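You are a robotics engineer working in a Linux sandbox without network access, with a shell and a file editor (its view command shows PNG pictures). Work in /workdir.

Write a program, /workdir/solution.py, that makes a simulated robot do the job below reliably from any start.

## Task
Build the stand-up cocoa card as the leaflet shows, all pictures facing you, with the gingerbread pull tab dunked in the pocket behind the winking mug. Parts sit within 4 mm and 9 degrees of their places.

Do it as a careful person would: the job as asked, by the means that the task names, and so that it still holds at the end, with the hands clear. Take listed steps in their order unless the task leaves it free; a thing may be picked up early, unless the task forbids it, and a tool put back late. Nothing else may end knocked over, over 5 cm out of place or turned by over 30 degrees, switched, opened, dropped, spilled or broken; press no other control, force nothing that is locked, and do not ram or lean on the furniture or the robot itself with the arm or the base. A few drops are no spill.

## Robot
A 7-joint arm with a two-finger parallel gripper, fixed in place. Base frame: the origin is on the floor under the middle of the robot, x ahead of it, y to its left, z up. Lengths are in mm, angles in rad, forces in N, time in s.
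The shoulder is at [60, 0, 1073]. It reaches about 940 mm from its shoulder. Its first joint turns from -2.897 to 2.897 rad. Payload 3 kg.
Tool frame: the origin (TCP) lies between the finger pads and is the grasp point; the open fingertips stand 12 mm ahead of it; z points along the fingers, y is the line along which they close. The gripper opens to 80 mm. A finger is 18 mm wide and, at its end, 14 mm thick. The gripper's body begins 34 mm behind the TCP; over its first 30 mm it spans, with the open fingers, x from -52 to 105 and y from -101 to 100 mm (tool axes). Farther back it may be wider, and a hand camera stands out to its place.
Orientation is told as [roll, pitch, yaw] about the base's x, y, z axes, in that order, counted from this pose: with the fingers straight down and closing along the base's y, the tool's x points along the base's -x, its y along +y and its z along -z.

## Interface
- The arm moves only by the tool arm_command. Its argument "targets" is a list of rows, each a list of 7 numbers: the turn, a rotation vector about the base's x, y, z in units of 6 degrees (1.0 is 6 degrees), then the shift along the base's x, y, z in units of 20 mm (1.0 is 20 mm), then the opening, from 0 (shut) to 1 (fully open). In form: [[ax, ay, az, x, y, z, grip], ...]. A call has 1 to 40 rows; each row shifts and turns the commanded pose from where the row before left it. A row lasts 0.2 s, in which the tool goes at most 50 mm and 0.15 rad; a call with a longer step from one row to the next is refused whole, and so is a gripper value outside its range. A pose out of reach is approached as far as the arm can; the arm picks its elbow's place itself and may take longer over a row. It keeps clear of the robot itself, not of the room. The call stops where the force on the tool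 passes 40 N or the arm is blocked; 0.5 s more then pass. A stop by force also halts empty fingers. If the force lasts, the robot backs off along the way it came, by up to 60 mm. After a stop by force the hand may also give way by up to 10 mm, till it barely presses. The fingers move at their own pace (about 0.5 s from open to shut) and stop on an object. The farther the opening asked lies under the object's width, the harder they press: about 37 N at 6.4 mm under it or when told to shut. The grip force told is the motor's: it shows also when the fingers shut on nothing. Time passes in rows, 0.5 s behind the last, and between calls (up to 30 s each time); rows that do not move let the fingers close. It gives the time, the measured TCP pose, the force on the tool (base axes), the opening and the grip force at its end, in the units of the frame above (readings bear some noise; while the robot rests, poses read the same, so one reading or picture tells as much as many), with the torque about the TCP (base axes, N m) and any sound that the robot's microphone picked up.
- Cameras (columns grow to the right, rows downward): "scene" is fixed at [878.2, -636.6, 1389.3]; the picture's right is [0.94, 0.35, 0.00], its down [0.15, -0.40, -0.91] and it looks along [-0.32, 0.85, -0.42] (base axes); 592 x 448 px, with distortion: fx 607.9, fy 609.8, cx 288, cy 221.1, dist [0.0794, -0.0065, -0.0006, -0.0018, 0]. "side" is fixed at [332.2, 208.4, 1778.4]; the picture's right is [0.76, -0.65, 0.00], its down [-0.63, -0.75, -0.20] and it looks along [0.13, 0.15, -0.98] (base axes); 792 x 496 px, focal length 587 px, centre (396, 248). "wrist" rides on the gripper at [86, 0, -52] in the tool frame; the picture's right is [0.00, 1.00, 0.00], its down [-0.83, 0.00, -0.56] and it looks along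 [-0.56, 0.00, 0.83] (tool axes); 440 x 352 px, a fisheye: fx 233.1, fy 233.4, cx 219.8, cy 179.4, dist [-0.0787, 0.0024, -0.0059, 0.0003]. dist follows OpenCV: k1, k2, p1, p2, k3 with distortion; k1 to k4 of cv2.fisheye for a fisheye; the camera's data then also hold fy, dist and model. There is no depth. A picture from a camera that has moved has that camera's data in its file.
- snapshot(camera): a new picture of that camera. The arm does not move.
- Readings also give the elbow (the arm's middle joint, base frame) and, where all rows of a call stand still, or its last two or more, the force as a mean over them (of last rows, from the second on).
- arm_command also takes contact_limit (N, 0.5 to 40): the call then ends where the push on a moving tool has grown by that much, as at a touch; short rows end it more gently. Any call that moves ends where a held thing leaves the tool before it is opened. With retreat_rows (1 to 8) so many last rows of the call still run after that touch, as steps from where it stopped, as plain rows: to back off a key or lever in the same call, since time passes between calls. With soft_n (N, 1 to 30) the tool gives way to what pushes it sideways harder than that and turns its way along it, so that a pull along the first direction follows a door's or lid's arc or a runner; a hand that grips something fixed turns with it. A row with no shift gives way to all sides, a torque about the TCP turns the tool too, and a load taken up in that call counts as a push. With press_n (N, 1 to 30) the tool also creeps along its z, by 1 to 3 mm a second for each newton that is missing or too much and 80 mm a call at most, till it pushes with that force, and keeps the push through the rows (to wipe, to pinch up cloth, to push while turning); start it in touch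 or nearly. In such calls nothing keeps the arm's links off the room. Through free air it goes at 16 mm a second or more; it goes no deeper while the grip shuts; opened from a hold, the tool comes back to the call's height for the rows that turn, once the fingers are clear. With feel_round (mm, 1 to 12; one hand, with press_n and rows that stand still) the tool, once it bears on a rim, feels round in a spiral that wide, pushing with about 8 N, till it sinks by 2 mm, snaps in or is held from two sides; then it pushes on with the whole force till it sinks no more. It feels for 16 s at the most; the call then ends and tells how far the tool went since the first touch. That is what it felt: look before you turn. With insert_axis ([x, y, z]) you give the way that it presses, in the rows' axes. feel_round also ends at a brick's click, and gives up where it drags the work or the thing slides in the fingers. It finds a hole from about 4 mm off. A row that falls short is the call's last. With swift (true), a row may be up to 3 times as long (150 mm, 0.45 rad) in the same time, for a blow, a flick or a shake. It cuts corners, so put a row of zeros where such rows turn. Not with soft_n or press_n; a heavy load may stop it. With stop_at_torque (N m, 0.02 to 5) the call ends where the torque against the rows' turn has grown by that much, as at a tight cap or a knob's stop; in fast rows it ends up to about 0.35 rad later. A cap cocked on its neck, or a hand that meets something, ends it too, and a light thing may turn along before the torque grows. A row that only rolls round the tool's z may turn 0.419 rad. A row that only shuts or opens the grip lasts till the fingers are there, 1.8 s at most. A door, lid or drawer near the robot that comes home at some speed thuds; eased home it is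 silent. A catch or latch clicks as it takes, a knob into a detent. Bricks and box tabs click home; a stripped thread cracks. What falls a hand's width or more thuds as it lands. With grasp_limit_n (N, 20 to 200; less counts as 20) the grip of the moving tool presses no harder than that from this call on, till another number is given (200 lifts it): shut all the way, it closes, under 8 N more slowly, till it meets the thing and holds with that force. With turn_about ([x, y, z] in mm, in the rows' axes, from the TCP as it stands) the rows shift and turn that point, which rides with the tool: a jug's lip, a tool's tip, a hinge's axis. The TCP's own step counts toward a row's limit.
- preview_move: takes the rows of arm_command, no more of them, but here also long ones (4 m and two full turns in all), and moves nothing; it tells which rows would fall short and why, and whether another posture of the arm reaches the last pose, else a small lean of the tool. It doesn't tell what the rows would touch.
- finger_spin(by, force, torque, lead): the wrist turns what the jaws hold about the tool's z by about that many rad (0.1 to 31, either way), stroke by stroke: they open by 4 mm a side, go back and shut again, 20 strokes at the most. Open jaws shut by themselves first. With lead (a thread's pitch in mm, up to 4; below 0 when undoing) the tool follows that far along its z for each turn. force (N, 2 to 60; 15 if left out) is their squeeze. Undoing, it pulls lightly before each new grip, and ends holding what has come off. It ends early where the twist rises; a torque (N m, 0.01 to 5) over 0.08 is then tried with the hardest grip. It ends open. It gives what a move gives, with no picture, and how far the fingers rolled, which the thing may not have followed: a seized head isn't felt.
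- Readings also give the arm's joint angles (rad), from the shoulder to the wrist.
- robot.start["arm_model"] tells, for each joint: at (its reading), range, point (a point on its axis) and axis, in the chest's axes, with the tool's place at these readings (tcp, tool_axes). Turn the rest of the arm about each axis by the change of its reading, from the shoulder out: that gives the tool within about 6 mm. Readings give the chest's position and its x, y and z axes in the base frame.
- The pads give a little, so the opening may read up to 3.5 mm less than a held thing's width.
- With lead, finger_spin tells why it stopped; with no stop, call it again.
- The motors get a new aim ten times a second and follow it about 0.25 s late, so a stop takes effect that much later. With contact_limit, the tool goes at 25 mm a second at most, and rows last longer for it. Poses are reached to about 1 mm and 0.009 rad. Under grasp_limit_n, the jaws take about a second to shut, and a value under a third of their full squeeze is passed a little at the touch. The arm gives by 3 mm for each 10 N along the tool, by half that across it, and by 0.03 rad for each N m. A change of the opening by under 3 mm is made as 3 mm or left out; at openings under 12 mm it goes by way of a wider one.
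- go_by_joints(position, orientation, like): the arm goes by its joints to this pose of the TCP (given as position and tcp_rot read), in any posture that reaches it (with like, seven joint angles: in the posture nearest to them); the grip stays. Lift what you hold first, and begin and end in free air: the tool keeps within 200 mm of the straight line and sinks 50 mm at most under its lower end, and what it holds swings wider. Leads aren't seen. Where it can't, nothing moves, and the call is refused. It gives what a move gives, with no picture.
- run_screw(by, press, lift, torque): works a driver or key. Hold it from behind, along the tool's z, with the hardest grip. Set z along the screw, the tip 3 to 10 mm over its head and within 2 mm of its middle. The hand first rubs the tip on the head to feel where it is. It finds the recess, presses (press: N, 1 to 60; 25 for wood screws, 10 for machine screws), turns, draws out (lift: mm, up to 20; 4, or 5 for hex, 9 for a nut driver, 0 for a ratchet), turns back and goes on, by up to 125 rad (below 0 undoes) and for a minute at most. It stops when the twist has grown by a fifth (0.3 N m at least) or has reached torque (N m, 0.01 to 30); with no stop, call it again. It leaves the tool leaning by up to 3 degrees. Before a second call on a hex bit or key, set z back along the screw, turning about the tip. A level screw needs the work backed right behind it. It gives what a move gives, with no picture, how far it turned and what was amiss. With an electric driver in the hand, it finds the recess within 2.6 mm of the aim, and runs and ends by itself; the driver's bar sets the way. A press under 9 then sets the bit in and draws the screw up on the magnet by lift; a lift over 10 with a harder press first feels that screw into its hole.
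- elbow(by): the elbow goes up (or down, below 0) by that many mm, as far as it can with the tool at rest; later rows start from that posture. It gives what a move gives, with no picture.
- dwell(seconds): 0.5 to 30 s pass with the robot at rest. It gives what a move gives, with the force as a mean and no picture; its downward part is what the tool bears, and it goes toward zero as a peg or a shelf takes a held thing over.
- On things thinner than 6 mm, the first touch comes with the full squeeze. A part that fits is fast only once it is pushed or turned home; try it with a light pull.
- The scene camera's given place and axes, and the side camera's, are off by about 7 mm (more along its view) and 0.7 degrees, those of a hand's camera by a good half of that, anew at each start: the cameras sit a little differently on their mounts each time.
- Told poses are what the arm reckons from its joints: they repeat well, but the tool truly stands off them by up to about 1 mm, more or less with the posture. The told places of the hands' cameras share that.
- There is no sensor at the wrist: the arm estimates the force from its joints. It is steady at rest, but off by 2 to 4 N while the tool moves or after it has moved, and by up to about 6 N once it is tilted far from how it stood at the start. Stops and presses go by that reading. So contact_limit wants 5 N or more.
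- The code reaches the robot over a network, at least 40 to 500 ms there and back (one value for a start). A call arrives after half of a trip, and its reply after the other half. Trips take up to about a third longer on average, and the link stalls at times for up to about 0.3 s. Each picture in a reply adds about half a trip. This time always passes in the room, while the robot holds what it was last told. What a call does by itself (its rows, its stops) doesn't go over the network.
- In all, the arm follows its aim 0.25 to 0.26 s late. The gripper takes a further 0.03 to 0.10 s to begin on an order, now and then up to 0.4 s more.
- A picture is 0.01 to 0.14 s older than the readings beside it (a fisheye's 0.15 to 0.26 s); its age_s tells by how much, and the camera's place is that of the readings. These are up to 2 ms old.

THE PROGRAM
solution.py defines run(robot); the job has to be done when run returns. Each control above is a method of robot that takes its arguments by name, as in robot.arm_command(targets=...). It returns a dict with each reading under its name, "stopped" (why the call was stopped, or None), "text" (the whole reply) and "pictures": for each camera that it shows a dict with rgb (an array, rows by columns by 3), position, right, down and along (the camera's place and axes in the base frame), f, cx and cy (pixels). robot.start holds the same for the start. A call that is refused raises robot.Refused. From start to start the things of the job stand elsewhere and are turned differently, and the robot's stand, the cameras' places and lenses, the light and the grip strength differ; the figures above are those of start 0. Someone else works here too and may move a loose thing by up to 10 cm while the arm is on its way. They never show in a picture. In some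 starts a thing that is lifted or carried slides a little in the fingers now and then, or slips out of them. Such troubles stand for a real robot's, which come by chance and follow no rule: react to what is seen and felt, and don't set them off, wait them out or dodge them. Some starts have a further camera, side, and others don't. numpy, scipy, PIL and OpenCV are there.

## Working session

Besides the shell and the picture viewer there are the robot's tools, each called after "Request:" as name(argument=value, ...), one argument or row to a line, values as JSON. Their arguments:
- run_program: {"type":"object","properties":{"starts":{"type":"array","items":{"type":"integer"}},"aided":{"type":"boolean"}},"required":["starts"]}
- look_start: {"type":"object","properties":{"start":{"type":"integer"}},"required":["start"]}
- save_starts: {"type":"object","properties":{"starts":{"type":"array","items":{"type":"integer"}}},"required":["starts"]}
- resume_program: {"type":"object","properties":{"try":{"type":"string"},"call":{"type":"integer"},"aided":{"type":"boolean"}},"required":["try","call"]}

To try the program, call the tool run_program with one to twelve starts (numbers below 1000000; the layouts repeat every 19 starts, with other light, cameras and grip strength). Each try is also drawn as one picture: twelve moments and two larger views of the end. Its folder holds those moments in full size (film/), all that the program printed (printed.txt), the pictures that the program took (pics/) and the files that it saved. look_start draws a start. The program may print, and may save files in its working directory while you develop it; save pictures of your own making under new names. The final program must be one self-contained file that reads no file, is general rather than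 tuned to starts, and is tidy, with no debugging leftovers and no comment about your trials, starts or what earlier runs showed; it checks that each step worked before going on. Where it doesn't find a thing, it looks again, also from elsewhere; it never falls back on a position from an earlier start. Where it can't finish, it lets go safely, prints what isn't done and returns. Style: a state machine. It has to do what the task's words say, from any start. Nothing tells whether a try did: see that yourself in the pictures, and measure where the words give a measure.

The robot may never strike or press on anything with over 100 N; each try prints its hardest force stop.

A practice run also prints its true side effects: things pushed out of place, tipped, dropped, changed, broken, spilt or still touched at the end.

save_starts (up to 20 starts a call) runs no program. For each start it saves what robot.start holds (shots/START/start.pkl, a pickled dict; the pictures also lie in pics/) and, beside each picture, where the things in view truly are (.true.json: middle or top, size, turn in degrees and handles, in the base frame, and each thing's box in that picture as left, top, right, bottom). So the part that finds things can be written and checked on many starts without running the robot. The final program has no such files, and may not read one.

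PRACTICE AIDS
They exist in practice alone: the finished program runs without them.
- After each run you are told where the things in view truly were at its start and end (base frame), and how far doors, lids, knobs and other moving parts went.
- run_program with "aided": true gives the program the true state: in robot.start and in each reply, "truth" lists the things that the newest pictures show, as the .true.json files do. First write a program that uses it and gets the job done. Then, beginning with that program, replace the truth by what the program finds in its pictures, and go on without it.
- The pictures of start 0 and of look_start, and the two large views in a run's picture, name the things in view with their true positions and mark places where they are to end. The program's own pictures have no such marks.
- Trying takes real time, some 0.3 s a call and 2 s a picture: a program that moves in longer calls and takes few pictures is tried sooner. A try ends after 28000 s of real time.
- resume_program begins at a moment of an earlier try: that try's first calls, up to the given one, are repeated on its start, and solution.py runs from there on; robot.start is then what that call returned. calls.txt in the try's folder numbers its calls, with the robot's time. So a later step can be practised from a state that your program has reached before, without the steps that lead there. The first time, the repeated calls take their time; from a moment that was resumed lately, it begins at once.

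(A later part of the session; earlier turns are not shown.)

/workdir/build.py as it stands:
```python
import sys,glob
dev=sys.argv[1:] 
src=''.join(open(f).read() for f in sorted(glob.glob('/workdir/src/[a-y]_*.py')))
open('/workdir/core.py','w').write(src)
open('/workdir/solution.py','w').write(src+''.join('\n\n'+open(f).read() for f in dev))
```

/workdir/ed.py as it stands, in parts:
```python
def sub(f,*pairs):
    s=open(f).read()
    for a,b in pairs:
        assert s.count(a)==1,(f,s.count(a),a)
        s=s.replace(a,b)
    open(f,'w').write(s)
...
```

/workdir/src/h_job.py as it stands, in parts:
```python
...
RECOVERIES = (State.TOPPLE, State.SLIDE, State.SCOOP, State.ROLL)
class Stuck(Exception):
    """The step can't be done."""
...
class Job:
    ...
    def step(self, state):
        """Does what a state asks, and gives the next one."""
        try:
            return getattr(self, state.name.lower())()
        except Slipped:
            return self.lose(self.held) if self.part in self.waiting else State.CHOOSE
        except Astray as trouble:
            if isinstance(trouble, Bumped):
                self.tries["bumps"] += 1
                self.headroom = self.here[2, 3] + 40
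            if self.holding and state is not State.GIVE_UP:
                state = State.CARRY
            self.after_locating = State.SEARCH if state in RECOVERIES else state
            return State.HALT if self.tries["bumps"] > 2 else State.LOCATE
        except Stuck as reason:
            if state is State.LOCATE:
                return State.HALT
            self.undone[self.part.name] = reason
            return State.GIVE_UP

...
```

```bash
cd /workdir && sed -n 1,75p src/b_kit.py && cat src/e_stray.py && cat ed.py
```

```text
# --------------------------------------------------------------------------------------------
# The kit's make. Blocks are (u from, u to, v from, v to, z from, z to).
# --------------------------------------------------------------------------------------------

BOARD = (-389.2, 389.2, -194.5, 114.5, -11, 0)
APRON = (-430, 430, -238, 155, -11, -11)    # the table round the board
TIERS = [(-114.5, 114.5, -51.2, -24.5, 0, 14), (-114.5, 114.5, -24.5, 2.4, 0, 28),
         (-114.5, 114.5, 2.4, 51.2, 0, 42)]
BRACKETS = [(u - 14, u + 14, v - 14, v + 14, 0, 7) for u in (-113, 113) for v in (-49, 49)]
CARD_RACKS = [(-375, -155, -161.2, -138.8, 0, 13), (-375, -155, -81.2, -58.8, 0, 13),
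              (155, 375, -96.2, -73.8, 0, 13), (155, 375, -161.2, -138.8, 0, 13)]
BACKDROP_RACK = (-375, -145, 23.8, 46.2, 0, 13)
BANNER_STAND = (200, 300, -5, 15, 0, 5.4)
BANNER_BLADE = (200, 300, 4, 6, 0, 40)
FIXTURES = np.array(TIERS + BRACKETS + CARD_RACKS + [BACKDROP_RACK, BANNER_STAND, BANNER_BLADE])
LANES = (-178, -114)        # the v of the free lanes before and between the card racks
CLEARING = (0.0, -158.0)    # the middle of the free board before the base

# The base's slots: the middle (u, v, z) and half of the length.
SLOTS = [(-72, -38, 14, 6.1), (-4, -38, 14, 6.2), (68, -38, 14, 7.2),
         (-97, -11, 28, 6.3), (-48, -11, 28, 9), (20, -11, 28, 9), (100, -11, 28, 6.3),
         (-80, 16, 42, 12), (-12, 16, 42, 12), (56, 16, 42, 12), (97, 16, 42, 6.2),
         (-70, 43, 42, 15), (70, 43, 42, 15)]

# The shares of red and of green in each printed colour.
COLOURS = {"red": (0.68, 0.16), "pink": (0.54, 0.24), "brown": (0.51, 0.31), "green": (0.38, 0.47),
           "blue": (0.15, 0.39), "pale": (0.38, 0.34), "dull": (0.44, 0.30)}


@dataclass(eq=False)
class Part:
    """A flat part. Its own frame has its origin at the middle of the shoulder it stands on."""
    name: str
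    place: tuple                # where the leaflet puts the shoulder
    outline: list               # (u, z) corners
    spots: list                 # (colour, u, z) of the print, to tell the part by
    shoulder: float             # half of the width just above the shoulder
    sunk: float = 9.5           # how deep it goes into, or over, what holds it
    pivot: float = -4.7         # the height about which it rocks there
    most_lean: float = 5.0      # the most that it may be leaned there without jamming
    host: str = None            # the part that holds it, if the base doesn't
    faces: tuple = (-1, 1)      # v of its front and back where it is gripped
    pocket: list = None         # the outline of a pocket on its back
    foot: np.ndarray = None     # where the shoulder is now
    lean: float = 0.0           # degrees, top towards the viewer
    loose: np.ndarray = None    # its pose, if it was found out of its seat
    portrait: object = None     # the view that it was found in, till its lean there is known
    face: tuple = None          # its print as that view shows it, and where it does

    def pose_at(self, foot, lean):
        pivot = np.array([0, 0, self.pivot])
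        return pose(foot + pivot, turn("x", lean)) @ pose(-pivot)

    def stance(self, lean):
        """Its pose where it stands, rocked to a lean."""
        if self.loose is None:
            return self.pose_at(self.foot, lean)
        hinge, axis = apply(self.loose, (0, 0, self.lowest)), np.cross(self.loose[:3, 1], UP)
        swing = Rotation.from_rotvec(unit(axis) * np.radians(lean - self.lean)).as_matrix()
        return pose(hinge, swing) @ pose(-hinge) @ self.loose

    def stand(self, foot, lean=0.0):
        self.foot, self.lean, self.loose = np.array(foot, float), lean, None

    def lie(self, where):
        self.foot, self.lean, self.loose = where[:3, 3], np.degrees(np.arcsin(where[2, 1])), where

    @property
    def pose(self):
        return self.stance(self.lean)

    @property
    def bounds(self):
        return np.min(self.outline, axis=0), np.max(self.outline, axis=0)

# --------------------------------------------------------------------------------------------
# Finding a part that lies loose, in any pose
# --------------------------------------------------------------------------------------------

def tones(rgb):
    """Colours as (share of red, share of green, logarithm of brightness)."""
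    return np.concatenate([shares(rgb + 4), np.log(rgb.sum(axis=-1, keepdims=True) + 15)], axis=-1)


class Scene:
    """Views round a spot, with how odd each pixel's colour is for what should show there."""
    LOW, BIN, BINS = np.array([0.05, 0.05, 2.5]), np.array([0.01, 0.01, 0.15]), (80, 60, 30)

    def __init__(self, sight, views, standing):
        self.views = views
        self.cameras = [invert(sight.camera(view)) for view in views]
        self.maps = []
        for view in views:
            tone, (zones, free) = tones(view.rgb), self._expected(sight, view, standing)
            usual = np.max([self._usualness(tone, zones == zone, free) for zone in range(1, 5)], axis=0)
            oddness = np.clip(-np.log(usual / 30 + 1e-9), -0.7, 4) * (zones > 0)
            self.maps.append(np.dstack([tone, oddness, free]).astype(np.float32) * free[..., None])

    def _usualness(self, tone, zone, free):
        """How common each pixel's tone is in a zone's own colour and its shadows; 0 off the zone."""
        bins = np.clip((tone - self.LOW) // self.BIN, 0, np.subtract(self.BINS, 1)).astype(int)
        counts, sample = np.zeros(self.BINS), zone & free
        if sample.any():
            off = tone[sample] - np.median(tone[sample], axis=0)
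            hue = np.linalg.norm(off[:, :2], axis=1)
            own = hue < 3 * np.median(hue) + 0.01 + 0.1 * np.maximum(-off[:, 2], 0)
            np.add.at(counts, tuple(bins[sample][own].T), 1)
        density = gaussian_filter(counts, 0.8) / (counts.sum() + 100) / self.BIN.prod()
        return density[tuple(np.moveaxis(bins, -1, 0))] * cv2.dilate(zone.astype(np.uint8), np.ones((5, 5)))

    @staticmethod
    def _expected(sight, view, standing):
        """Which of (room, table, board, wood, base) each pixel should show, and where nothing hides it."""
        def paint(picture, to_camera, corners, value, margin=0):
            rim = np.vstack([np.linspace(a, b, 12) for a, b in zip(corners, np.roll(corners, -1, axis=0))])
            pixels = [np.round(view.pixels(apply(to_camera, rim))).astype(np.int32)]
            cv2.fillPoly(picture, pixels, value)
            cv2.polylines(picture, pixels, True, value, 2 * margin + 1)

        def paint_blocks(picture, to_camera, blocks, value, margin=0):
            for left, right, front, back, bottom, top in blocks:
                for z in np.linspace(bottom, top, int((top - bottom) / 2) + 2):
                    paint(picture, to_camera, [(left, front, z), (right, front, z), (right, back, z),
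                                               (left, back, z)], value, margin)

        camera = invert(sight.camera(view))
        zones, hid = np.zeros((2,) + view.rgb.shape[:2], np.uint8)
        for zone, blocks in enumerate(([APRON], [BOARD], FIXTURES[len(TIERS):], TIERS), 1):
            paint_blocks(zones, camera, blocks, zone)
        for part in standing:
            for v in part.faces:
                paint(hid, camera @ part.pose, np.insert(np.array(part.outline, float), 1, v, axis=1), 1, 3)
        paint_blocks(hid, invert(sight.eye), hand_blocks(view.opening)[:-1], 1, 3)
        everywhere = mesh(*map(np.arange, zones.shape))[..., ::-1]
        return zones, view.shows(everywhere) & (hid == 0)

    def sample(self, k, points, blur=0):
        """(Tones, oddness, whether free to see) of a view at a two-dimensional array of points."""
        pixels = self.views[k].pixels(apply(self.cameras[k], points)).astype(np.float32)
        found = np.dstack([cv2.remap(np.ascontiguousarray(layers), pixels, None, cv2.INTER_LINEAR)
                           for layers in (self.maps[k][..., :3], self.maps[k][..., 3:])])
        return found[..., :3] / np.maximum(found[..., 4:], 1e-3), found[..., 3], found[..., 4]

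    def odd_spots(self, near, reach, count=4):
        """The middles of the largest lumps of space that look odd from all sides."""
        span = np.arange(-reach, reach + 1, 3)
        cells = mesh(near[0] + span, near[1] + span, np.arange(-10, 100, 3))
        flat = cells.reshape(len(span), -1, 3)
        _, oddness, free = zip(*(self.sample(k, flat) for k in range(len(self.views))))
        agreed = np.clip(np.where(np.array(free) > 0.9, oddness, 4).min(axis=0), 0, 3) * (np.sum(free, axis=0) > 1.9)
        above = cells[..., 2] - ground(cells)
        weights = (above > 0) / (1 + (above / 50) ** 2)
        lumps = gaussian_filter(agreed.reshape(above.shape) * weights, 2.5, mode="constant")
        spots = []
        for _ in range(count):
            spots.append(cells[np.unravel_index(lumps.argmax(), lumps.shape)])
            lumps[np.linalg.norm(cells - spots[-1], axis=-1) < 25] = 0
        return spots


class Looks:
    """How a part looks from its front and from its back: tones at points all over it."""

    def __init__(self, part, spacing, strictness):
        points = part.spread(spacing)
        telling = points[~part.solid(2 * part.middle - points)]     # which way round it lies; these count more
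        points = np.vstack([points] + [telling] * int(0.1 * len(points) / max(len(telling), 4)))
        picture = cv2.GaussianBlur(part.face[0], None, max(spacing / 4, 0.4) / GRAIN)
        cells = np.round((np.maximum(points[:, ::2], (-np.inf, 2)) - (part.bounds[0][0], 0)) / GRAIN).astype(int)
        self.front = tones(picture[cells[:, 0], cells[:, 1]])
        self.back = np.tile(np.r_[COLOURS["pale"], np.percentile(self.front[:, 2], 85)], (len(points), 1))
        self.on_tab = points[:, 2] < 0
        if part.host is None:
            self.front[self.on_tab] = self.back[0]
        thick = part.covers(points[:, ::2], part.pocket) if part.pocket else np.ones(len(points), bool)
        if part.pocket:
            self.back[thick] = np.r_[COLOURS["red"], np.median(self.front[:, 2])]
        self.points = points - part.middle
        self.depth = thick * (part.thickness - 2)
        self.tolerance = np.array([0.05, 0.04, 0.35 / strictness])

    def evidence(self, scene, places, rotations):
        """How well the views bear out the part's middle being at each pose, and how much they'd see of it."""
        fronts = self.points @ rotations.transpose(0, 2, 1) + places[:, None]
        backs = fronts + self.depth[:, None] * rotations[:, None, :, 1]
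        above = np.minimum(fronts[..., 2], backs[..., 2]) - ground(fronts)
        slotted = self.on_tab & (above < -1) & (fronts[..., 2] > 2) & (rotations[:, 2:, 2] > 0.95)
        total = shown = 0
        for k, camera in enumerate(scene.cameras):
            way = invert(camera)[:3, 3] - places
            facing = -(way * rotations[:, :, 1]).sum(axis=1) / np.linalg.norm(way, axis=1)
            from_front, weight = facing[:, None, None] > 0, (np.abs(facing) + 0.05) / len(scene.cameras)
            seen, oddness, free = scene.sample(k, np.where(from_front, fronts, backs))
            oddness, free = oddness * ~slotted, free * ~slotted
            off = seen - np.where(from_front, self.front, self.back)
            lighting = (off[..., 2] * free).sum(axis=1) / (free.sum(axis=1) + 1e-3)
            off[..., 2] -= np.clip(lighting, -0.5, 1.3)[:, None]
            unlike = np.minimum(off ** 2 @ self.tolerance ** -2 / 2, 3)
            total, shown = total + (oddness - unlike * free).mean(axis=1) * weight, shown + free.mean(axis=1) * weight
        sunk, afloat = (np.maximum(0.5 - above, 0) * ~slotted).mean(axis=1), np.clip(above.min(axis=1) - 3, 0, 4)
        return total - sunk - 0.1 * afloat - 0.03 * np.clip(above.mean(axis=1), 0, 5), shown


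def find_loose(scene, part, near, likely):
    """The pose of a loose part round a spot, and the evidence for it.

    Where the views leave it open which way round the part lies, the likely pose decides.
    """
    chance = np.random.default_rng(0)

    def refine(looks, places, rotations, keep, spreads, tries=24):
        for spread in spreads:
            moves = chance.normal(size=(len(places), tries, 6)) * spread * chance.random((len(places), tries, 1))
            moves[:, 0] = 0
            swings = Rotation.from_rotvec(moves[..., 3:].reshape(-1, 3) / 20).as_matrix()
            places = (places[:, None] + moves[..., :3]).reshape(-1, 3)
            rotations = swings @ np.repeat(rotations, tries, axis=0)
            scores = looks.evidence(scene, places, rotations)[0] + 0.04 * (rotations * likely[:3, :3]).sum(axis=(1, 2))
            best = scores.reshape(-1, tries).argmax(axis=1) + tries * np.arange(len(moves))
            places, rotations, scores = places[best], rotations[best], scores[best]
        best = np.argsort(-scores)[:keep]
        return places[best], rotations[best]

    size = np.sqrt(len(part.spread(1)))
    rough, fine = Looks(part, size / 9, 1.0), Looks(part, size / 24, 1.6)
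    starts = []
    for spot in scene.odd_spots(near, 110):
        rotations = Rotation.random(3000, random_state=chance).as_matrix()
        rotations[:600] = turn("x", chance.uniform(-100, 100, (600, 1))) @ likely[:3, :3]
        there = chance.choice(rough.points, len(rotations)) * chance.uniform(0, 0.8, (len(rotations), 1))
        places = spot + chance.normal(0, 2, there.shape) - np.einsum("nij,nj->ni", rotations, there)
        best = np.argsort(-rough.evidence(scene, places, rotations)[0])[:30]
        starts.append((places[best], rotations[best]))
    places, rotations = refine(rough, *map(np.concatenate, zip(*starts)), 30, [6, 5, 4, 4, 3, 3])
    places, rotations = refine(rough, places, rotations, 3, [4, 3, 3, 2, 2, 2])
    flips = np.array([np.eye(3)] + [turn(axis, 180) for axis in "xyz"])
    places, rotations = np.repeat(places, 4, axis=0), (rotations[:, None] @ flips).reshape(-1, 3, 3)
    places, rotations = refine(fine, places, rotations, 4, np.geomspace(3, 1, 10))
    places, rotations = refine(fine, places, rotations, 1, np.geomspace(2, 0.3, 16))
    evidence, shown = fine.evidence(scene, places, rotations)
    return pose(places[0], rotations[0]) @ pose(-part.middle), (evidence[0] + 0.1) / (shown[0] + 0.1)


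def find_table_edge(sight, views, u):
    """The v of the table's front edge near this u, or None if the views don't show it."""
    vs, steps = np.arange(BOARD[2] - 110, BOARD[2] - 15, GRAIN), []
    points = mesh(u + np.r_[-70:-30:4, 34:74:4], vs, [BOARD[4]])[:, :, 0]
    for view in views:
        seen = sight.visible(view, points.reshape(-1, 3)).reshape(points.shape[:2])
        slope = gaussian_filter1d(np.log(sight.colours(view, points).sum(axis=2) + 30), 1 / GRAIN, axis=1, order=1)
        steps += [row * clear for row, clear in zip(np.abs(slope) / GRAIN, seen)]
    step = np.percentile(steps, 60, axis=0)
    return vs[0] + GRAIN * summit(step, step.argmax()) if step.max() > 0.04 else None


def sub(f,*pairs):
    s=open(f).read()
    for a,b in pairs:
        assert s.count(a)==1,(f,s.count(a),a)
        s=s.replace(a,b)
    open(f,'w').write(s)
def between(f,start,end,new):
    s=open(f).read();i=s.index(start);j=s.index(end,i) if end else len(s)
    open(f,'w').write(s[:i]+new+s[j:])
```

```bash
cd /workdir && sed -n 75,215p src/b_kit.py | cut -c1-160 && cat src/f_arm.py
```

```text
    @property
    def height(self):
        return self.bounds[1][1]

    @property
    def thickness(self):
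        return self.faces[1] - self.faces[0]

    @property
    def sheet(self):
        """The v of its printed sheet."""
        return self.faces[0] + 1

    @property
    def lowest(self):
        """The z of its lowest edge."""
        return 0.0 if self.rides else -9.5

    @property
    def long(self):
        return self.shoulder > 20

    @property
    def rides(self):
        """Whether it sits over what holds it rather than in it."""
        return self.pivot > 0

    @property
    def tab(self):
        """Half of the width of what it has below its shoulder."""
        halves = [half for *place, half in SLOTS if tuple(place) == self.place]
        return 0.0 if self.long else (halves + [self.shoulder])[0]

    @property
    def middle(self):
        low, high = self.bounds
        return np.array([(low[0] + high[0]) / 2, 0, (self.lowest + high[1]) / 2])

    @property
    def handle(self):
        """The middle of its top edge."""
        points = self.spread(2)
        return np.array([points[points[:, 2] > self.height - 12, 0].mean(), np.mean(self.faces), self.height])

    def covers(self, spots, outline=None):
        """Which of these (u, z) lie on the part, or within an outline on it."""
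        low, high = self.bounds
        mask = np.zeros(np.ceil((high - low) * 2 + 3).astype(int)[::-1], np.uint8)
        cv2.fillPoly(mask, [np.round(((outline or self.outline) - low) * 2 + 1).astype(np.int32)], 1)
        cell = np.clip(np.round((spots - low) * 2 + 1), 0, np.array(mask.shape[::-1]) - 1)
        return mask[cell[..., 1].astype(int), cell[..., 0].astype(int)] > 0

    def solid(self, points):
        """Which of these points of its own frame lie on it or on its tab."""
        return np.where(points[:, 2] < 0, np.abs(points[:, 0]) < self.tab, self.covers(points[:, ::2]))

    def rim(self):
        """Points along the outline, in the part's frame."""
        corners = np.insert(np.array(self.outline, float), 1, 0, axis=1)
        return np.vstack([np.linspace(a, b, int(np.linalg.norm(b - a) / 2) + 1, endpoint=False)
                          for a, b in zip(corners, np.roll(corners, -1, axis=0))])

    def apart(self, one, other):
        """How far, at the most, a point of the part moves from one pose to the other."""
        return np.linalg.norm(apply(one, self.rim()) - apply(other, self.rim()), axis=1).max()

    def spread(self, spacing):
        """Points evenly over its sheet, with the tab, in its own frame."""
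        low, high = self.bounds
        points = mesh(np.arange(low[0] + spacing / 2, high[0], spacing), [self.sheet],
                      np.arange(self.lowest + spacing / 2, high[1], spacing)).reshape(-1, 3)
        return points[self.solid(points)]

    def points(self):
        """Points all over the part, in its own frame."""
        points = np.vstack([self.rim(), self.spread(8) * (1, 0, 1)])
        return np.vstack([points + (0, v, 0) for v in {self.sheet, self.faces[1] - 1}])

    def block(self, where):
        """A block round the part at a pose."""
        points = apply(where, self.points())
        return grown(np.column_stack([points.min(axis=0), points.max(axis=0)]), 1)[0]


def leaflet_parts():
    """The parts, in the order of the leaflet's steps."""
    def mirrored(right):
        return right + [(-u, z) for u, z in reversed(right)]

    figure = [(9, 0), (6, 12), (10, 15), (10, 19), (6, 21), (6.5, 26)]
    cane = [(9, 0), (9, 4), (4, 5), (4, 40), (1, 46), (-5, 48), (-11, 46), (-14, 39), (-10, 33),
            (-4, 33), (-4, 5), (-9, 4), (-9, 0)]
    cane_spots = [("pale", -6, 2), ("pale", 6, 2), ("dull", 0, 20), ("pink", -7, 42)]
    mug = [(-19, 35), (-26, 31), (-26, 21), (-24, 16), (-18, 13), (-17, 4), (-14, 0), (14, 0), (19, 5)]
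    return [
        Part("gingerbread man", (-72, -38, 14), mirrored(figure + [(3, 30)]),
             [("brown", -3, 9), ("brown", 3, 9), ("brown", -1, 25), ("brown", 2, 25)], 9),
        Part("tree biscuit", (-4, -38, 14),
             [(9, 0), (9, 4), (15, 10), (6, 26), (-2, 35), (-8, 26), (-12.5, 5), (-9, 4), (-9, 0)],
             [("green", 0, 9), ("green", -1, 15), ("green", -1, 20), ("brown", 9, 10)], 9),
        Part("gingerbread girl", (68, -38, 14), mirrored(figure + [(5, 32)]),
             [("brown", -3, 9), ("brown", 3, 9), ("pink", -1, 28.5), ("pink", 4, 28)], 9.8),
        Part("snowflake cup", (-48, -11, 28),
             [(11, 0), (11, 5), (19, 9), (21, 18), (15, 34), (8, 39), (-6, 41), (-17, 40), (-22, 35),
              (-20, 12), (-11, 2), (-11, 0)],
             [("red", -15, 20), ("red", 5, 18), ("red", 2, 9), ("brown", -10, 31)], 12),
        Part("marshmallow cup", (20, -11, 28),
             [(11, 0), (11, 5), (20, 9), (22, 18), (17, 34), (9, 39), (-6, 41), (-19, 40), (-24, 35),
              (-21, 12), (-11, 2), (-11, 0)],
             [("green", -14, 17), ("green", 6, 17), ("green", -3, 7), ("red", -4, 17)], 12),
        Part("left candy cane", (-97, -11, 28), cane, cane_spots, 9),
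        Part("right candy cane", (100, -11, 28), cane, cane_spots, 9),
        Part("cream topped mug", (-80, 16, 42),
             mug + [(19, 43), (4, 47), (-2, 56), (-8, 47), (-20, 41)],
             [("green", -8, 8), ("green", 8, 12), ("red", 6, 23), ("pale", -1, 42)], 15),
        Part("dotted mug", (-12, 16, 42), mug + [(19, 42), (10, 46), (-8, 47), (-18, 43)],
             [("blue", -6, 17), ("blue", 5, 17), ("blue", 0, 7), ("brown", 0, 36)], 15),
        Part("winking mug", (56, 16, 42), mug + [(20, 43), (10, 47), (-8, 48), (-19, 44)],
             [("red", -10, 10), ("red", 10, 10), ("red", 12, 28), ("brown", 0, 39)], 15,
             most_lean=2.0, faces=(-1, 7.2), pocket=mirrored([(14, 6), (14, 38)])),
        Part("pull tab", (56, 19.5, 57.5),
             mirrored([(8.5, 0), (8.5, 40), (10.4, 42), (10.4, 46), (8.5, 47.5), (8.5, 70)]),
             [("red", 0, 7), ("red", 0, 20), ("brown", 0, 41), ("brown", 0, 49)], 8.5,
             sunk=32, host="winking mug"),
        Part("speech bubble", (97, 16, 42),
             mirrored([(9, 0), (9, 4), (3, 5), (3, 46), (12, 47), (15, 52), (15, 66), (10, 70)]),
             [("pale", 0, 14), ("pale", 0, 30), ("pale", -10, 62), ("pale", 10, 62)], 9),
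        Part("backdrop", (0, 43, 42), mirrored([(114.3, 0), (114.3, 91.5)]),
             [("red", u, 12) for u in (-100, -50, 0, 50, 100)], 114.3),
        Part("banner", (-52, 43.4, 115.5), mirrored([(55, 0), (55, 20)]),
             [("dull", u, 3) for u in (-48, -24, 0, 24, 48)], 55,
             sunk=18, pivot=12, most_lean=6.0, host="backdrop", faces=(-3.5, 3.5)),
    ]


# --------------------------------------------------------------------------------------------
# The arm
# --------------------------------------------------------------------------------------------

class Arm:
    """Moves the tool in straight lines between poses of the base frame."""

    def __init__(self, robot):
        self.robot = robot
        self.reading = robot.start
        self.aim = self.pose
        self.opening = self.width
        self.shoulder = np.add(robot.start["chest position"], robot.start["arm_model"]["point"][1])

    @property
    def pose(self):
        rotation = Rotation.from_euler("xyz", self.reading["tcp_rot"]).as_matrix()
        return pose(self.reading["position"], rotation @ np.diag([-1.0, 1.0, -1.0]))

    @property
    def width(self):
        return self.reading["width"]

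    def move(self, target, opening=None, pace=35.0, spin=0.12, rest=0, **options):
        """Goes at pace mm and spin rad a row, then rests for some rows. Tells whether it got there."""
        if opening is not None:
            self.opening = opening
        swing = Rotation.from_matrix(target[:3, :3] @ self.aim[:3, :3].T).as_rotvec()
        shift = target[:3, 3] - self.aim[:3, 3]
        count = min(int(max(np.linalg.norm(shift) / pace, np.linalg.norm(swing) / spin)) + 1, 40 - rest)
        grip = min(self.opening / 80, 1.0)
        row = np.r_[np.degrees(swing) / 6 / count, shift / 20 / count, grip].tolist()
        self.reading = self.robot.arm_command(targets=[row] * count + [[0] * 6 + [grip]] * rest, **options)
        astray = not options and np.linalg.norm((self.pose - target)[:3, 3]) > 3
        self.aim = self.pose if self.reading["stopped"] or astray else target
        return not self.reading["stopped"]

    def feel_in(self, way):
        """Presses lightly along a way and feels round for an opening."""
        self.move(self.aim, rest=2, press_n=4, feel_round=3, insert_axis=np.asarray(way).tolist())
        self.aim = self.pose

    def set_grip(self, opening, **options):
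        self.move(self.aim, opening, rest=3, **options)

    def view(self, camera="wrist"):
        return View(self.robot.snapshot(camera=camera)["pictures"][camera], self.width)

    def slack(self, tool):
        """How many mm short of full stretch the arm is with the tool at this pose."""
        wrist = apply(tool, (0, 0, -207)) - self.shoulder
        along = wrist @ tool[:3, 2]
        return 719 - np.hypot(np.sqrt(wrist @ wrist - along ** 2) - 88, along)
```

```bash
cd /workdir && python3 - <<'E'
from ed import *
sub('src/h_job.py',
('''        """Does what a state asks, and gives the next one."""
        try:
''','''        """Does what a state asks, and gives the next one."""
        try:
            if state in RECOVERIES and self.part is self.backdrop:
                raise Stuck("it fell, and dragging so large a sheet would knock the other parts out")
'''))
E
python3 build.py && python3 -c "import ast;ast.parse(open('solution.py').read())" && awk 'length>120{print FILENAME": "FNR}' solution.py; grep -n "print(\|open(\|imwrite\|pickle\|truth" solution.py; wc -l solution.py; python3 -m pyflakes solution.py 2>/dev/null; cp solution.py bak/solution_050.py; mkdir -p bak/src_050 && cp src/* bak/src_050/; cat ends.py
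```

```text
2043:            print(f"Not done: the {name} ({reason}).")
2047 solution.py
import sys,re,glob,numpy as np
np.set_printoptions(precision=1,suppress=True,linewidth=200)
D={}
for f in sys.argv[1:]:
    for l in open(f+'/trace.txt'):
        m=re.match(r'END (.{16}) \[(.*?)\] (\S+) (\S+)',l)
        if m:
            p=np.array(m[2].split(),float);n=m[1]
            if abs(p[0])<110 and abs(p[1])<60 and int(m[4])<10:
                if 'cane' in n: n+='L' if p[0]<0 else 'R'
                D.setdefault(n,[]).append([*p,int(m[4])])
for n,v in D.items():
    v=np.array(v);print('%-18s'%n,len(v),'u %.1f'%v[:,0].mean(),v[:,0],'v',v[:,1],'tilt',v[:,3].astype(int))
```

Request:
run_program(
  starts=[120,121,122,123,124,125,126,127,128,129],
)

```text
start 120: the program ran to its end; ended at 776 s after 478 calls; force stops 0; side effects: none; picture: runs/050_start120/film.png
truly, at the start (base frame, mm): gingerbread man cutout middle [658.0, 134.0, 764.0], turned -45.0 degrees; tree biscuit cutout middle [630.0, 254.0, 767.0], turned -45.0 degrees; gingerbread girl cutout middle [583.0, 209.0, 766.0], turned -45.0 degrees; candy cane cutout middle [737.0, 147.0, 773.0], turned -45.0 degrees; snowflake cup cutout middle [311.0, 481.0, 770.0], turned -45.0 degrees; marshmallow cup cutout middle [219.0, 573.0, 770.0], turned -45.0 degrees; candy cane cutout middle [618.0, 174.0, 773.0], turned -45.0 degrees; cream topped mug cutout middle [376.0, 529.0, 777.0], turned -45.0 degrees; dotted mug cutout middle [270.0, 636.0, 773.0], turned -45.0 degrees; winking mug cutout middle [327.0, 584.0, 773.0], turned -45.0 degrees; speech bubble cutout middle [704.0, 180.0, 784.0], turned -45.0 degrees; gingerbread pull tab middle [665.0, 216.0, 784.0],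 turned -45.0 degrees; snowflake backdrop middle [397.0, 652.0, 795.0], turned -45.0 degrees; folded greeting banner middle [739.0, 272.0, 773.0], turned -45.0 degrees
truly, at the end (base frame, mm): gingerbread man cutout middle [480.0, 471.0, 765.0], turned -44.0 degrees; tree biscuit cutout middle [530.0, 421.0, 768.0], turned -45.0 degrees; gingerbread girl cutout middle [580.0, 371.0, 767.0], turned -45.0 degrees; candy cane cutout middle [620.0, 370.0, 788.0], turned -45.0 degrees; snowflake cup cutout middle [516.0, 473.0, 785.0], turned -45.0 degrees; marshmallow cup cutout middle [564.0, 425.0, 785.0], turned -45.0 degrees; candy cane cutout middle [480.0, 509.0, 788.0], turned -45.0 degrees; cream topped mug cutout middle [510.0, 517.0, 806.0], turned -45.0 degrees; dotted mug cutout middle [558.0, 469.0, 802.0], turned -45.0 degrees; winking mug cutout middle [610.0, 424.0, 802.0], turned -45.0 degrees; speech bubble cutout middle [638.0, 389.0, 813.0], turned -45.0 degrees; gingerbread pull tab middle [614.0, 423.0, 829.0], turned -45.0 degrees; snowflake backdrop middle [590.0, 478.0, 824.0], turned -45.0 degrees; folded greeting banner middle [555.0, 515.0, 867.0], turned -45.0 degrees; green project board middle [531.0, 417.0, 755.0], turned -45.0 degrees; stepped card base middle [558.0, 446.0, 762.0], turned -45.0 degrees

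start 121: the program ran to its end; ended at 2256 s after 1064 calls; force stops 0; side effects: none; picture: runs/050_start121/film.png
truly, at the start (base frame, mm): gingerbread man cutout middle [728.0, 134.0, 764.0], turned -45.0 degrees; tree biscuit cutout middle [701.0, 254.0, 767.0], turned -45.0 degrees; gingerbread girl cutout middle [654.0, 209.0, 766.0], turned -45.0 degrees; candy cane cutout middle [808.0, 147.0, 773.0], turned -45.0 degrees; snowflake cup cutout middle [382.0, 481.0, 770.0], turned -45.0 degrees; marshmallow cup cutout middle [289.0, 573.0, 770.0], turned -45.0 degrees; candy cane cutout middle [689.0, 174.0, 773.0], turned -45.0 degrees; cream topped mug cutout middle [447.0, 529.0, 777.0], turned -45.0 degrees; dotted mug cutout middle [340.0, 636.0, 773.0], turned -45.0 degrees; winking mug cutout middle [398.0, 584.0, 773.0], turned -45.0 degrees; speech bubble cutout middle [774.0, 180.0, 784.0], turned -45.0 degrees; gingerbread pull tab middle [735.0, 216.0, 784.0], turned -45.0 degrees; snowflake backdrop middle [468.0, 652.0, 795.0], turned -45.0 degrees; folded greeting banner middle [810.0, 272.0, 773.0], turned -45.0 degrees; green project board middle [601.0, 417.0, 755.0], turned -45.0 degrees; stepped card base middle [629.0, 445.0, 762.0], turned -45.0 degrees
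truly, at the end (base frame, mm): gingerbread man cutout middle [552.0, 469.0, 765.0], turned -45.0 degrees; tree biscuit cutout middle [600.0, 420.0, 768.0], turned -45.0 degrees; gingerbread girl cutout middle [651.0, 369.0, 767.0], turned -45.0 degrees; candy cane cutout middle [551.0, 508.0, 788.0], turned -45.0 degrees; snowflake cup cutout middle [587.0, 471.0, 785.0], turned -45.0 degrees; marshmallow cup cutout middle [635.0, 423.0, 785.0], turned -45.0 degrees; candy cane cutout middle [690.0, 368.0, 788.0], turned -45.0 degrees; cream topped mug cutout middle [580.0, 513.0, 806.0], turned -45.0 degrees; dotted mug cutout middle [628.0, 465.0, 802.0], turned -45.0 degrees; winking mug cutout middle [516.0, 251.0, 734.0], turned -151.0 degrees; speech bubble cutout middle [707.0, 385.0, 813.0], turned -45.0 degrees; gingerbread pull tab middle [735.0, 216.0, 784.0], turned -45.0 degrees; snowflake backdrop middle [660.0, 475.0, 824.0], turned -45.0 degrees; folded greeting banner middle [611.0, 502.0, 786.0], turned -45.0 degrees; green project board middle [601.0, 417.0, 755.0], turned -45.0 degrees; stepped card base middle [629.0, 445.0, 762.0], turned -45.0 degrees
Not done: the winking mug (picking up the winking mug didn't work in 24 tries).
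Not done: the pull tab (the winking mug is missing).
Not done: the banner (it fell where the hand has no room).

start 122: the program ran to its end; ended at 866 s after 486 calls; force stops 0; side effects: none; picture: runs/050_start122/film.png
truly, at the start (base frame, mm): gingerbread man cutout middle [658.0, 64.0, 764.0], turned -45.0 degrees; tree biscuit cutout middle [630.0, 183.0, 767.0], turned -45.0 degrees; gingerbread girl cutout middle [583.0, 138.0, 766.0], turned -45.0 degrees; candy cane cutout middle [737.0, 76.0, 773.0], turned -45.0 degrees; snowflake cup cutout middle [311.0, 410.0, 770.0], turned -45.0 degrees; marshmallow cup cutout middle [219.0, 503.0, 770.0], turned -45.0 degrees; candy cane cutout middle [618.0, 103.0, 773.0], turned -45.0 degrees; cream topped mug cutout middle [376.0, 459.0, 777.0], turned -45.0 degrees; dotted mug cutout middle [270.0, 565.0, 773.0], turned -45.0 degrees; winking mug cutout middle [327.0, 513.0, 773.0], turned -45.0 degrees; speech bubble cutout middle [704.0, 110.0, 784.0], turned -45.0 degrees; gingerbread pull tab middle [665.0, 146.0, 784.0], turned -45.0 degrees; snowflake backdrop middle [397.0, 581.0, 795.0], turned -45.0 degrees; folded greeting banner middle [739.0, 202.0, 773.0], turned -45.0 degrees; green project board middle [530.0, 346.0, 755.0], turned -45.0 degrees; stepped card base middle [559.0, 375.0, 762.0], turned -45.0 degrees
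truly, at the end (base frame, mm): gingerbread man cutout middle [482.0, 398.0, 765.0], turned -45.0 degrees; tree biscuit cutout middle [530.0, 349.0, 768.0], turned -45.0 degrees; gingerbread girl cutout middle [580.0, 299.0, 767.0], turned -45.0 degrees; candy cane cutout middle [620.0, 297.0, 788.0], turned -45.0 degrees; snowflake cup cutout middle [518.0, 400.0, 785.0], turned -45.0 degrees; marshmallow cup cutout middle [565.0, 353.0, 785.0], turned -45.0 degrees; candy cane cutout middle [481.0, 437.0, 788.0], turned -45.0 degrees; cream topped mug cutout middle [512.0, 444.0, 806.0], turned -45.0 degrees; dotted mug cutout middle [559.0, 397.0, 802.0], turned -45.0 degrees; winking mug cutout middle [611.0, 351.0, 802.0], turned -45.0 degrees; speech bubble cutout middle [642.0, 319.0, 813.0], turned -45.0 degrees; gingerbread pull tab middle [616.0, 351.0, 829.0], turned -45.0 degrees; snowflake backdrop middle [590.0, 404.0, 824.0], turned -45.0 degrees; folded greeting banner middle [553.0, 442.0, 867.0], turned -45.0 degrees; green project board middle [530.0, 346.0, 755.0], turned -45.0 degrees; stepped card base middle [559.0, 374.0, 762.0], turned -45.0 degrees

start 123: the program ran to its end; ended at 1040 s after 657 calls; force stops 0; side effects: none; picture: runs/050_start123/film.png
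truly, at the start (base frame, mm): gingerbread man cutout middle [658.0, 205.0, 764.0], turned -45.0 degrees; tree biscuit cutout middle [630.0, 324.0, 767.0], turned -45.0 degrees; gingerbread girl cutout middle [583.0, 279.0, 766.0], turned -45.0 degrees; candy cane cutout middle [737.0, 218.0, 773.0], turned -45.0 degrees; snowflake cup cutout middle [311.0, 552.0, 770.0], turned -45.0 degrees; marshmallow cup cutout middle [219.0, 644.0, 770.0], turned -45.0 degrees; candy cane cutout middle [618.0, 244.0, 773.0], turned -45.0 degrees; cream topped mug cutout middle [376.0, 600.0, 777.0], turned -45.0 degrees; dotted mug cutout middle [270.0, 706.0, 773.0], turned -45.0 degrees; winking mug cutout middle [327.0, 655.0, 773.0], turned -45.0 degrees; speech bubble cutout middle [704.0, 251.0, 784.0], turned -45.0 degrees; gingerbread pull tab middle [665.0, 287.0, 784.0], turned -45.0 degrees; snowflake backdrop middle [397.0, 723.0, 795.0], turned -45.0 degrees; folded greeting banner middle [739.0, 343.0, 773.0], turned -45.0 degrees; green project board middle [530.0, 488.0, 755.0], turned -45.0 degrees; stepped card base middle [559.0, 516.0, 762.0], turned -45.0 degrees
truly, at the end (base frame, mm): gingerbread man cutout middle [481.0, 541.0, 765.0], turned -44.0 degrees; tree biscuit cutout middle [530.0, 491.0, 768.0], turned -45.0 degrees; gingerbread girl cutout middle [581.0, 441.0, 767.0], turned -45.0 degrees; candy cane cutout middle [620.0, 440.0, 788.0], turned -45.0 degrees; snowflake cup cutout middle [517.0, 543.0, 785.0], turned -45.0 degrees; marshmallow cup cutout middle [565.0, 495.0, 785.0], turned -45.0 degrees; candy cane cutout middle [481.0, 579.0, 788.0], turned -45.0 degrees; cream topped mug cutout middle [511.0, 587.0, 806.0], turned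 -45.0 degrees; dotted mug cutout middle [560.0, 539.0, 802.0], turned -45.0 degrees; winking mug cutout middle [611.0, 494.0, 802.0], turned -45.0 degrees; speech bubble cutout middle [639.0, 459.0, 813.0], turned -45.0 degrees; gingerbread pull tab middle [615.0, 494.0, 829.0], turned -45.0 degrees; snowflake backdrop middle [589.0, 547.0, 824.0], turned -45.0 degrees; folded greeting banner middle [552.0, 584.0, 867.0], turned -45.0 degrees; green project board middle [530.0, 488.0, 755.0], turned -45.0 degrees; stepped card base middle [559.0, 517.0, 762.0], turned -45.0 degrees

start 124: the program ran to its end; ended at 687 s after 484 calls; force stops 0; side effects: none; picture: runs/050_start124/film.png
truly, at the start (base frame, mm): gingerbread man cutout middle [622.0, 99.0, 764.0], turned -45.0 degrees; tree biscuit cutout middle [595.0, 218.0, 767.0], turned -45.0 degrees; gingerbread girl cutout middle [548.0, 173.0, 766.0], turned -45.0 degrees; candy cane cutout middle [702.0, 111.0, 773.0], turned -45.0 degrees; snowflake cup cutout middle [275.0, 446.0, 770.0], turned -45.0 degrees; marshmallow cup cutout middle [183.0, 538.0, 770.0], turned -45.0 degrees; candy cane cutout middle [583.0, 138.0, 773.0], turned -45.0 degrees; cream topped mug cutout middle [340.0, 494.0, 777.0], turned -45.0 degrees; dotted mug cutout middle [234.0, 600.0, 773.0], turned -45.0 degrees; winking mug cutout middle [292.0, 549.0, 773.0], turned -45.0 degrees; speech bubble cutout middle [668.0, 145.0, 784.0], turned -45.0 degrees; gingerbread pull tab middle [629.0, 181.0, 784.0], turned -45.0 degrees; snowflake backdrop middle [362.0, 617.0, 795.0], turned -45.0 degrees; folded greeting banner middle [704.0, 237.0, 773.0], turned -45.0 degrees; green project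 board middle [495.0, 382.0, 755.0], turned -45.0 degrees; stepped card base middle [523.0, 410.0, 762.0], turned -45.0 degrees
truly, at the end (base frame, mm): gingerbread man cutout middle [445.0, 434.0, 765.0], turned -44.0 degrees; tree biscuit cutout middle [493.0, 385.0, 768.0], turned -45.0 degrees; gingerbread girl cutout middle [543.0, 335.0, 767.0], turned -45.0 degrees; candy cane cutout middle [443.0, 473.0, 788.0], turned -45.0 degrees; snowflake cup cutout middle [480.0, 436.0, 785.0], turned -45.0 degrees; marshmallow cup cutout middle [528.0, 389.0, 785.0], turned -44.0 degrees; candy cane cutout middle [583.0, 333.0, 788.0], turned -45.0 degrees; cream topped mug cutout middle [474.0, 480.0, 806.0], turned -45.0 degrees; dotted mug cutout middle [523.0, 432.0, 802.0], turned -45.0 degrees; winking mug cutout middle [573.0, 387.0, 802.0], turned -45.0 degrees; speech bubble cutout middle [602.0, 353.0, 813.0], turned -45.0 degrees; gingerbread pull tab middle [578.0, 387.0, 829.0], turned -45.0 degrees; snowflake backdrop middle [553.0, 440.0, 824.0], turned -45.0 degrees; folded greeting banner middle [517.0, 477.0, 867.0], turned -45.0 degrees; green project board middle [495.0, 382.0, 755.0], turned -45.0 degrees; stepped card base middle [522.0, 410.0, 762.0], turned -45.0 degrees

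start 125: the program ran to its end; ended at 785 s after 479 calls; force stops 0; side effects: none; picture: runs/050_start125/film.png
truly, at the start (base frame, mm): gingerbread man cutout middle [658.0, -7.0, 764.0], turned -45.0 degrees; tree biscuit cutout middle [630.0, 112.0, 767.0], turned -45.0 degrees; gingerbread girl cutout middle [583.0, 67.0, 766.0], turned -45.0 degrees; candy cane cutout middle [737.0, 5.0, 773.0], turned -45.0 degrees; snowflake cup cutout middle [311.0, 340.0, 770.0], turned -45.0 degrees; marshmallow cup cutout middle [219.0, 432.0, 770.0], turned -45.0 degrees; candy cane cutout middle [618.0, 32.0, 773.0], turned -45.0 degrees; cream topped mug cutout middle [376.0, 388.0, 777.0], turned -45.0 degrees; dotted mug cutout middle [270.0, 494.0, 773.0], turned -45.0 degrees; winking mug cutout middle [327.0, 443.0, 773.0], turned -45.0 degrees; speech bubble cutout middle [704.0, 39.0, 784.0], turned -45.0 degrees; gingerbread pull tab middle [665.0, 75.0, 784.0], turned -45.0 degrees; snowflake backdrop middle [397.0, 511.0, 795.0], turned -45.0 degrees; folded greeting banner middle [739.0, 131.0, 773.0], turned -45.0 degrees; green project board middle [530.0, 276.0, 755.0], turned -45.0 degrees; stepped card base middle [559.0, 304.0, 762.0], turned -45.0 degrees
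truly, at the end (base frame, mm): gingerbread man cutout middle [480.0, 329.0, 765.0], turned -45.0 degrees; tree biscuit cutout middle [529.0, 280.0, 768.0], turned -45.0 degrees; gingerbread girl cutout middle [580.0, 230.0, 767.0], turned -45.0 degrees; candy cane cutout middle [480.0, 368.0, 788.0], turned -45.0 degrees; snowflake cup cutout middle [517.0, 331.0, 785.0], turned -45.0 degrees; marshmallow cup cutout middle [564.0, 284.0, 785.0], turned -45.0 degrees; candy cane cutout middle [619.0, 228.0, 788.0], turned -45.0 degrees; cream topped mug cutout middle [510.0, 376.0, 806.0], turned -45.0 degrees; dotted mug cutout middle [558.0, 328.0, 802.0], turned -45.0 degrees; winking mug cutout middle [610.0, 282.0, 802.0], turned -45.0 degrees; speech bubble cutout middle [638.0, 248.0, 813.0], turned -45.0 degrees; gingerbread pull tab middle [614.0, 282.0, 829.0], turned -45.0 degrees; snowflake backdrop middle [588.0, 336.0, 824.0], turned -45.0 degrees; folded greeting banner middle [553.0, 372.0, 867.0], turned -45.0 degrees; green project board middle [530.0, 276.0, 755.0], turned -45.0 degrees; stepped card base middle [558.0, 305.0, 762.0], turned -45.0 degrees

start 126: the program ran to its end; ended at 768 s after 497 calls; force stops 0; side effects: none; picture: runs/050_start126/film.png
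truly, at the start (base frame, mm): gingerbread man cutout middle [622.0, 99.0, 764.0], turned -45.0 degrees; tree biscuit cutout middle [595.0, 218.0, 767.0], turned -45.0 degrees; gingerbread girl cutout middle [548.0, 173.0, 766.0], turned -45.0 degrees; candy cane cutout middle [702.0, 111.0, 773.0], turned -45.0 degrees; snowflake cup cutout middle [275.0, 446.0, 770.0], turned -45.0 degrees; marshmallow cup cutout middle [183.0, 538.0, 770.0], turned -45.0 degrees; candy cane cutout middle [583.0, 138.0, 773.0], turned -45.0 degrees; cream topped mug cutout middle [340.0, 494.0, 777.0], turned -45.0 degrees; dotted mug cutout middle [234.0, 600.0, 773.0], turned -45.0 degrees; winking mug cutout middle [292.0, 549.0, 773.0], turned -45.0 degrees; speech bubble cutout middle [668.0, 145.0, 784.0], turned -45.0 degrees; gingerbread pull tab middle [629.0, 181.0, 784.0], turned -45.0 degrees; snowflake backdrop middle [362.0, 617.0, 795.0], turned -45.0 degrees; folded greeting banner middle [704.0, 237.0, 773.0], turned -45.0 degrees; green project board middle [495.0, 382.0, 755.0], turned -45.0 degrees; stepped card base middle [523.0, 410.0, 762.0], turned -45.0 degrees
truly, at the end (base frame, mm): gingerbread man cutout middle [447.0, 435.0, 765.0], turned -45.0 degrees; tree biscuit cutout middle [496.0, 386.0, 768.0], turned -45.0 degrees; gingerbread girl cutout middle [546.0, 336.0, 767.0], turned -45.0 degrees; candy cane cutout middle [587.0, 335.0, 788.0], turned -45.0 degrees; snowflake cup cutout middle [483.0, 437.0, 785.0], turned -45.0 degrees; marshmallow cup cutout middle [530.0, 389.0, 785.0], turned -45.0 degrees; candy cane cutout middle [447.0, 473.0, 788.0], turned -45.0 degrees; cream topped mug cutout middle [477.0, 481.0, 806.0], turned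 -45.0 degrees; dotted mug cutout middle [524.0, 433.0, 802.0], turned -45.0 degrees; winking mug cutout middle [576.0, 387.0, 802.0], turned -45.0 degrees; speech bubble cutout middle [604.0, 353.0, 813.0], turned -45.0 degrees; gingerbread pull tab middle [581.0, 386.0, 829.0], turned -45.0 degrees; snowflake backdrop middle [555.0, 442.0, 824.0], turned -45.0 degrees; folded greeting banner middle [520.0, 480.0, 867.0], turned -45.0 degrees; green project board middle [495.0, 382.0, 755.0], turned -45.0 degrees; stepped card base middle [524.0, 410.0, 762.0], turned -45.0 degrees

start 127: the program ran to its end; ended at 1101 s after 654 calls; force stops 1, the hardest at 40 N; side effects: none; picture: runs/050_start127/film.png
truly, at the start (base frame, mm): gingerbread man cutout middle [693.0, -42.0, 764.0], turned -45.0 degrees; tree biscuit cutout middle [666.0, 77.0, 767.0], turned -45.0 degrees; gingerbread girl cutout middle [619.0, 32.0, 766.0], turned -45.0 degrees; candy cane cutout middle [772.0, -30.0, 773.0], turned -45.0 degrees; snowflake cup cutout middle [346.0, 304.0, 770.0], turned -45.0 degrees; marshmallow cup cutout middle [254.0, 396.0, 770.0], turned -45.0 degrees; candy cane cutout middle [654.0, -3.0, 773.0], turned -45.0 degrees; cream topped mug cutout middle [411.0, 352.0, 777.0], turned -45.0 degrees; dotted mug cutout middle [305.0, 459.0, 773.0], turned -45.0 degrees; winking mug cutout middle [362.0, 407.0, 773.0], turned -45.0 degrees; speech bubble cutout middle [739.0, 4.0, 784.0], turned -45.0 degrees; gingerbread pull tab middle [700.0, 40.0, 784.0], turned -45.0 degrees; snowflake backdrop middle [433.0, 475.0, 795.0], turned -45.0 degrees; folded greeting banner middle [774.0, 95.0, 773.0], turned -45.0 degrees
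truly, at the end (base frame, mm): gingerbread man cutout middle [517.0, 295.0, 765.0], turned -45.0 degrees; tree biscuit cutout middle [566.0, 245.0, 768.0], turned -45.0 degrees; gingerbread girl cutout middle [617.0, 195.0, 767.0], turned -45.0 degrees; candy cane cutout middle [517.0, 332.0, 788.0], turned -45.0 degrees; snowflake cup cutout middle [553.0, 296.0, 785.0], turned -45.0 degrees; marshmallow cup cutout middle [601.0, 249.0, 785.0], turned -45.0 degrees; candy cane cutout middle [658.0, 195.0, 788.0], turned -45.0 degrees; cream topped mug cutout middle [547.0, 341.0, 806.0], turned -45.0 degrees; dotted mug cutout middle [595.0, 293.0, 802.0], turned -45.0 degrees; winking mug cutout middle [646.0, 248.0, 802.0], turned -45.0 degrees; speech bubble cutout middle [675.0, 213.0, 813.0], turned -45.0 degrees; gingerbread pull tab middle [651.0, 246.0, 829.0], turned -45.0 degrees; snowflake backdrop middle [625.0, 300.0, 824.0], turned -45.0 degrees; folded greeting banner middle [589.0, 337.0, 867.0], turned -45.0 degrees; green project board middle [566.0, 241.0, 755.0], turned -45.0 degrees; stepped card base middle [595.0, 270.0, 762.0], turned -45.0 degrees

start 128: the program ran to its end; ended at 723 s after 494 calls; force stops 0; side effects: none; picture: runs/050_start128/film.png
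truly, at the start (base frame, mm): gingerbread man cutout middle [658.0, 64.0, 764.0], turned -45.0 degrees; tree biscuit cutout middle [630.0, 183.0, 767.0], turned -45.0 degrees; gingerbread girl cutout middle [583.0, 138.0, 766.0], turned -45.0 degrees; candy cane cutout middle [737.0, 76.0, 773.0], turned -45.0 degrees; snowflake cup cutout middle [311.0, 410.0, 770.0], turned -45.0 degrees; marshmallow cup cutout middle [219.0, 503.0, 770.0], turned -45.0 degrees; candy cane cutout middle [618.0, 103.0, 773.0], turned -45.0 degrees; cream topped mug cutout middle [376.0, 459.0, 777.0], turned -45.0 degrees; dotted mug cutout middle [270.0, 565.0, 773.0], turned -45.0 degrees; winking mug cutout middle [327.0, 513.0, 773.0], turned -45.0 degrees; speech bubble cutout middle [704.0, 110.0, 784.0], turned -45.0 degrees; gingerbread pull tab middle [665.0, 146.0, 784.0], turned -45.0 degrees; snowflake backdrop middle [397.0, 581.0, 795.0], turned -45.0 degrees; folded greeting banner middle [739.0, 202.0, 773.0], turned -45.0 degrees; stepped card base middle [559.0, 375.0, 762.0], turned -45.0 degrees; green project board middle [530.0, 346.0, 755.0], turned -45.0 degrees
truly, at the end (base frame, mm): gingerbread man cutout middle [481.0, 400.0, 765.0], turned -45.0 degrees; tree biscuit cutout middle [529.0, 351.0, 768.0], turned -45.0 degrees; gingerbread girl cutout middle [579.0, 301.0, 767.0], turned -45.0 degrees; candy cane cutout middle [479.0, 439.0, 788.0], turned -45.0 degrees; snowflake cup cutout middle [516.0, 402.0, 785.0], turned -45.0 degrees; marshmallow cup cutout middle [564.0, 354.0, 785.0], turned -45.0 degrees; candy cane cutout middle [619.0, 298.0, 788.0], turned -45.0 degrees; cream topped mug cutout middle [510.0, 447.0, 806.0], turned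 -45.0 degrees; dotted mug cutout middle [559.0, 398.0, 802.0], turned -45.0 degrees; winking mug cutout middle [609.0, 353.0, 802.0], turned -45.0 degrees; speech bubble cutout middle [638.0, 319.0, 813.0], turned -45.0 degrees; gingerbread pull tab middle [614.0, 353.0, 829.0], turned -45.0 degrees; snowflake backdrop middle [588.0, 406.0, 824.0], turned -45.0 degrees; folded greeting banner middle [553.0, 443.0, 867.0], turned -45.0 degrees; green project board middle [530.0, 346.0, 755.0], turned -45.0 degrees; stepped card base middle [558.0, 376.0, 762.0], turned -45.0 degrees

start 129: the program ran to its end; ended at 1074 s after 690 calls; force stops 0; side effects: none; picture: runs/050_start129/film.png
truly, at the start (base frame, mm): gingerbread man cutout middle [728.0, 205.0, 764.0], turned -45.0 degrees; tree biscuit cutout middle [701.0, 324.0, 767.0], turned -45.0 degrees; gingerbread girl cutout middle [654.0, 279.0, 766.0], turned -45.0 degrees; candy cane cutout middle [808.0, 218.0, 773.0], turned -45.0 degrees; snowflake cup cutout middle [382.0, 552.0, 770.0], turned -45.0 degrees; marshmallow cup cutout middle [289.0, 644.0, 770.0], turned -45.0 degrees; candy cane cutout middle [689.0, 244.0, 773.0], turned -45.0 degrees; cream topped mug cutout middle [447.0, 600.0, 777.0], turned -45.0 degrees; dotted mug cutout middle [340.0, 706.0, 773.0], turned -45.0 degrees; winking mug cutout middle [398.0, 655.0, 773.0], turned -45.0 degrees; speech bubble cutout middle [774.0, 251.0, 784.0], turned -45.0 degrees; gingerbread pull tab middle [735.0, 287.0, 784.0], turned -45.0 degrees; snowflake backdrop middle [468.0, 723.0, 795.0], turned -45.0 degrees; folded greeting banner middle [810.0, 343.0, 773.0], turned -45.0 degrees
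truly, at the end (base frame, mm): gingerbread man cutout middle [552.0, 542.0, 765.0], turned -45.0 degrees; tree biscuit cutout middle [601.0, 493.0, 768.0], turned -45.0 degrees; gingerbread girl cutout middle [652.0, 443.0, 767.0], turned -45.0 degrees; candy cane cutout middle [550.0, 579.0, 788.0], turned -45.0 degrees; snowflake cup cutout middle [586.0, 543.0, 785.0], turned -45.0 degrees; marshmallow cup cutout middle [634.0, 495.0, 785.0], turned -45.0 degrees; candy cane cutout middle [689.0, 440.0, 788.0], turned -45.0 degrees; cream topped mug cutout middle [581.0, 586.0, 806.0], turned -45.0 degrees; dotted mug cutout middle [628.0, 539.0, 802.0], turned -45.0 degrees; winking mug cutout middle [681.0, 495.0, 802.0], turned -45.0 degrees; speech bubble cutout middle [708.0, 458.0, 813.0], turned -45.0 degrees; gingerbread pull tab middle [685.0, 494.0, 829.0], turned -45.0 degrees; snowflake backdrop middle [661.0, 549.0, 824.0], turned -45.0 degrees; folded greeting banner middle [624.0, 584.0, 867.0], turned -45.0 degrees; green project board middle [602.0, 489.0, 755.0], turned -45.0 degrees; stepped card base middle [630.0, 518.0, 762.0], turned -45.0 degrees
```

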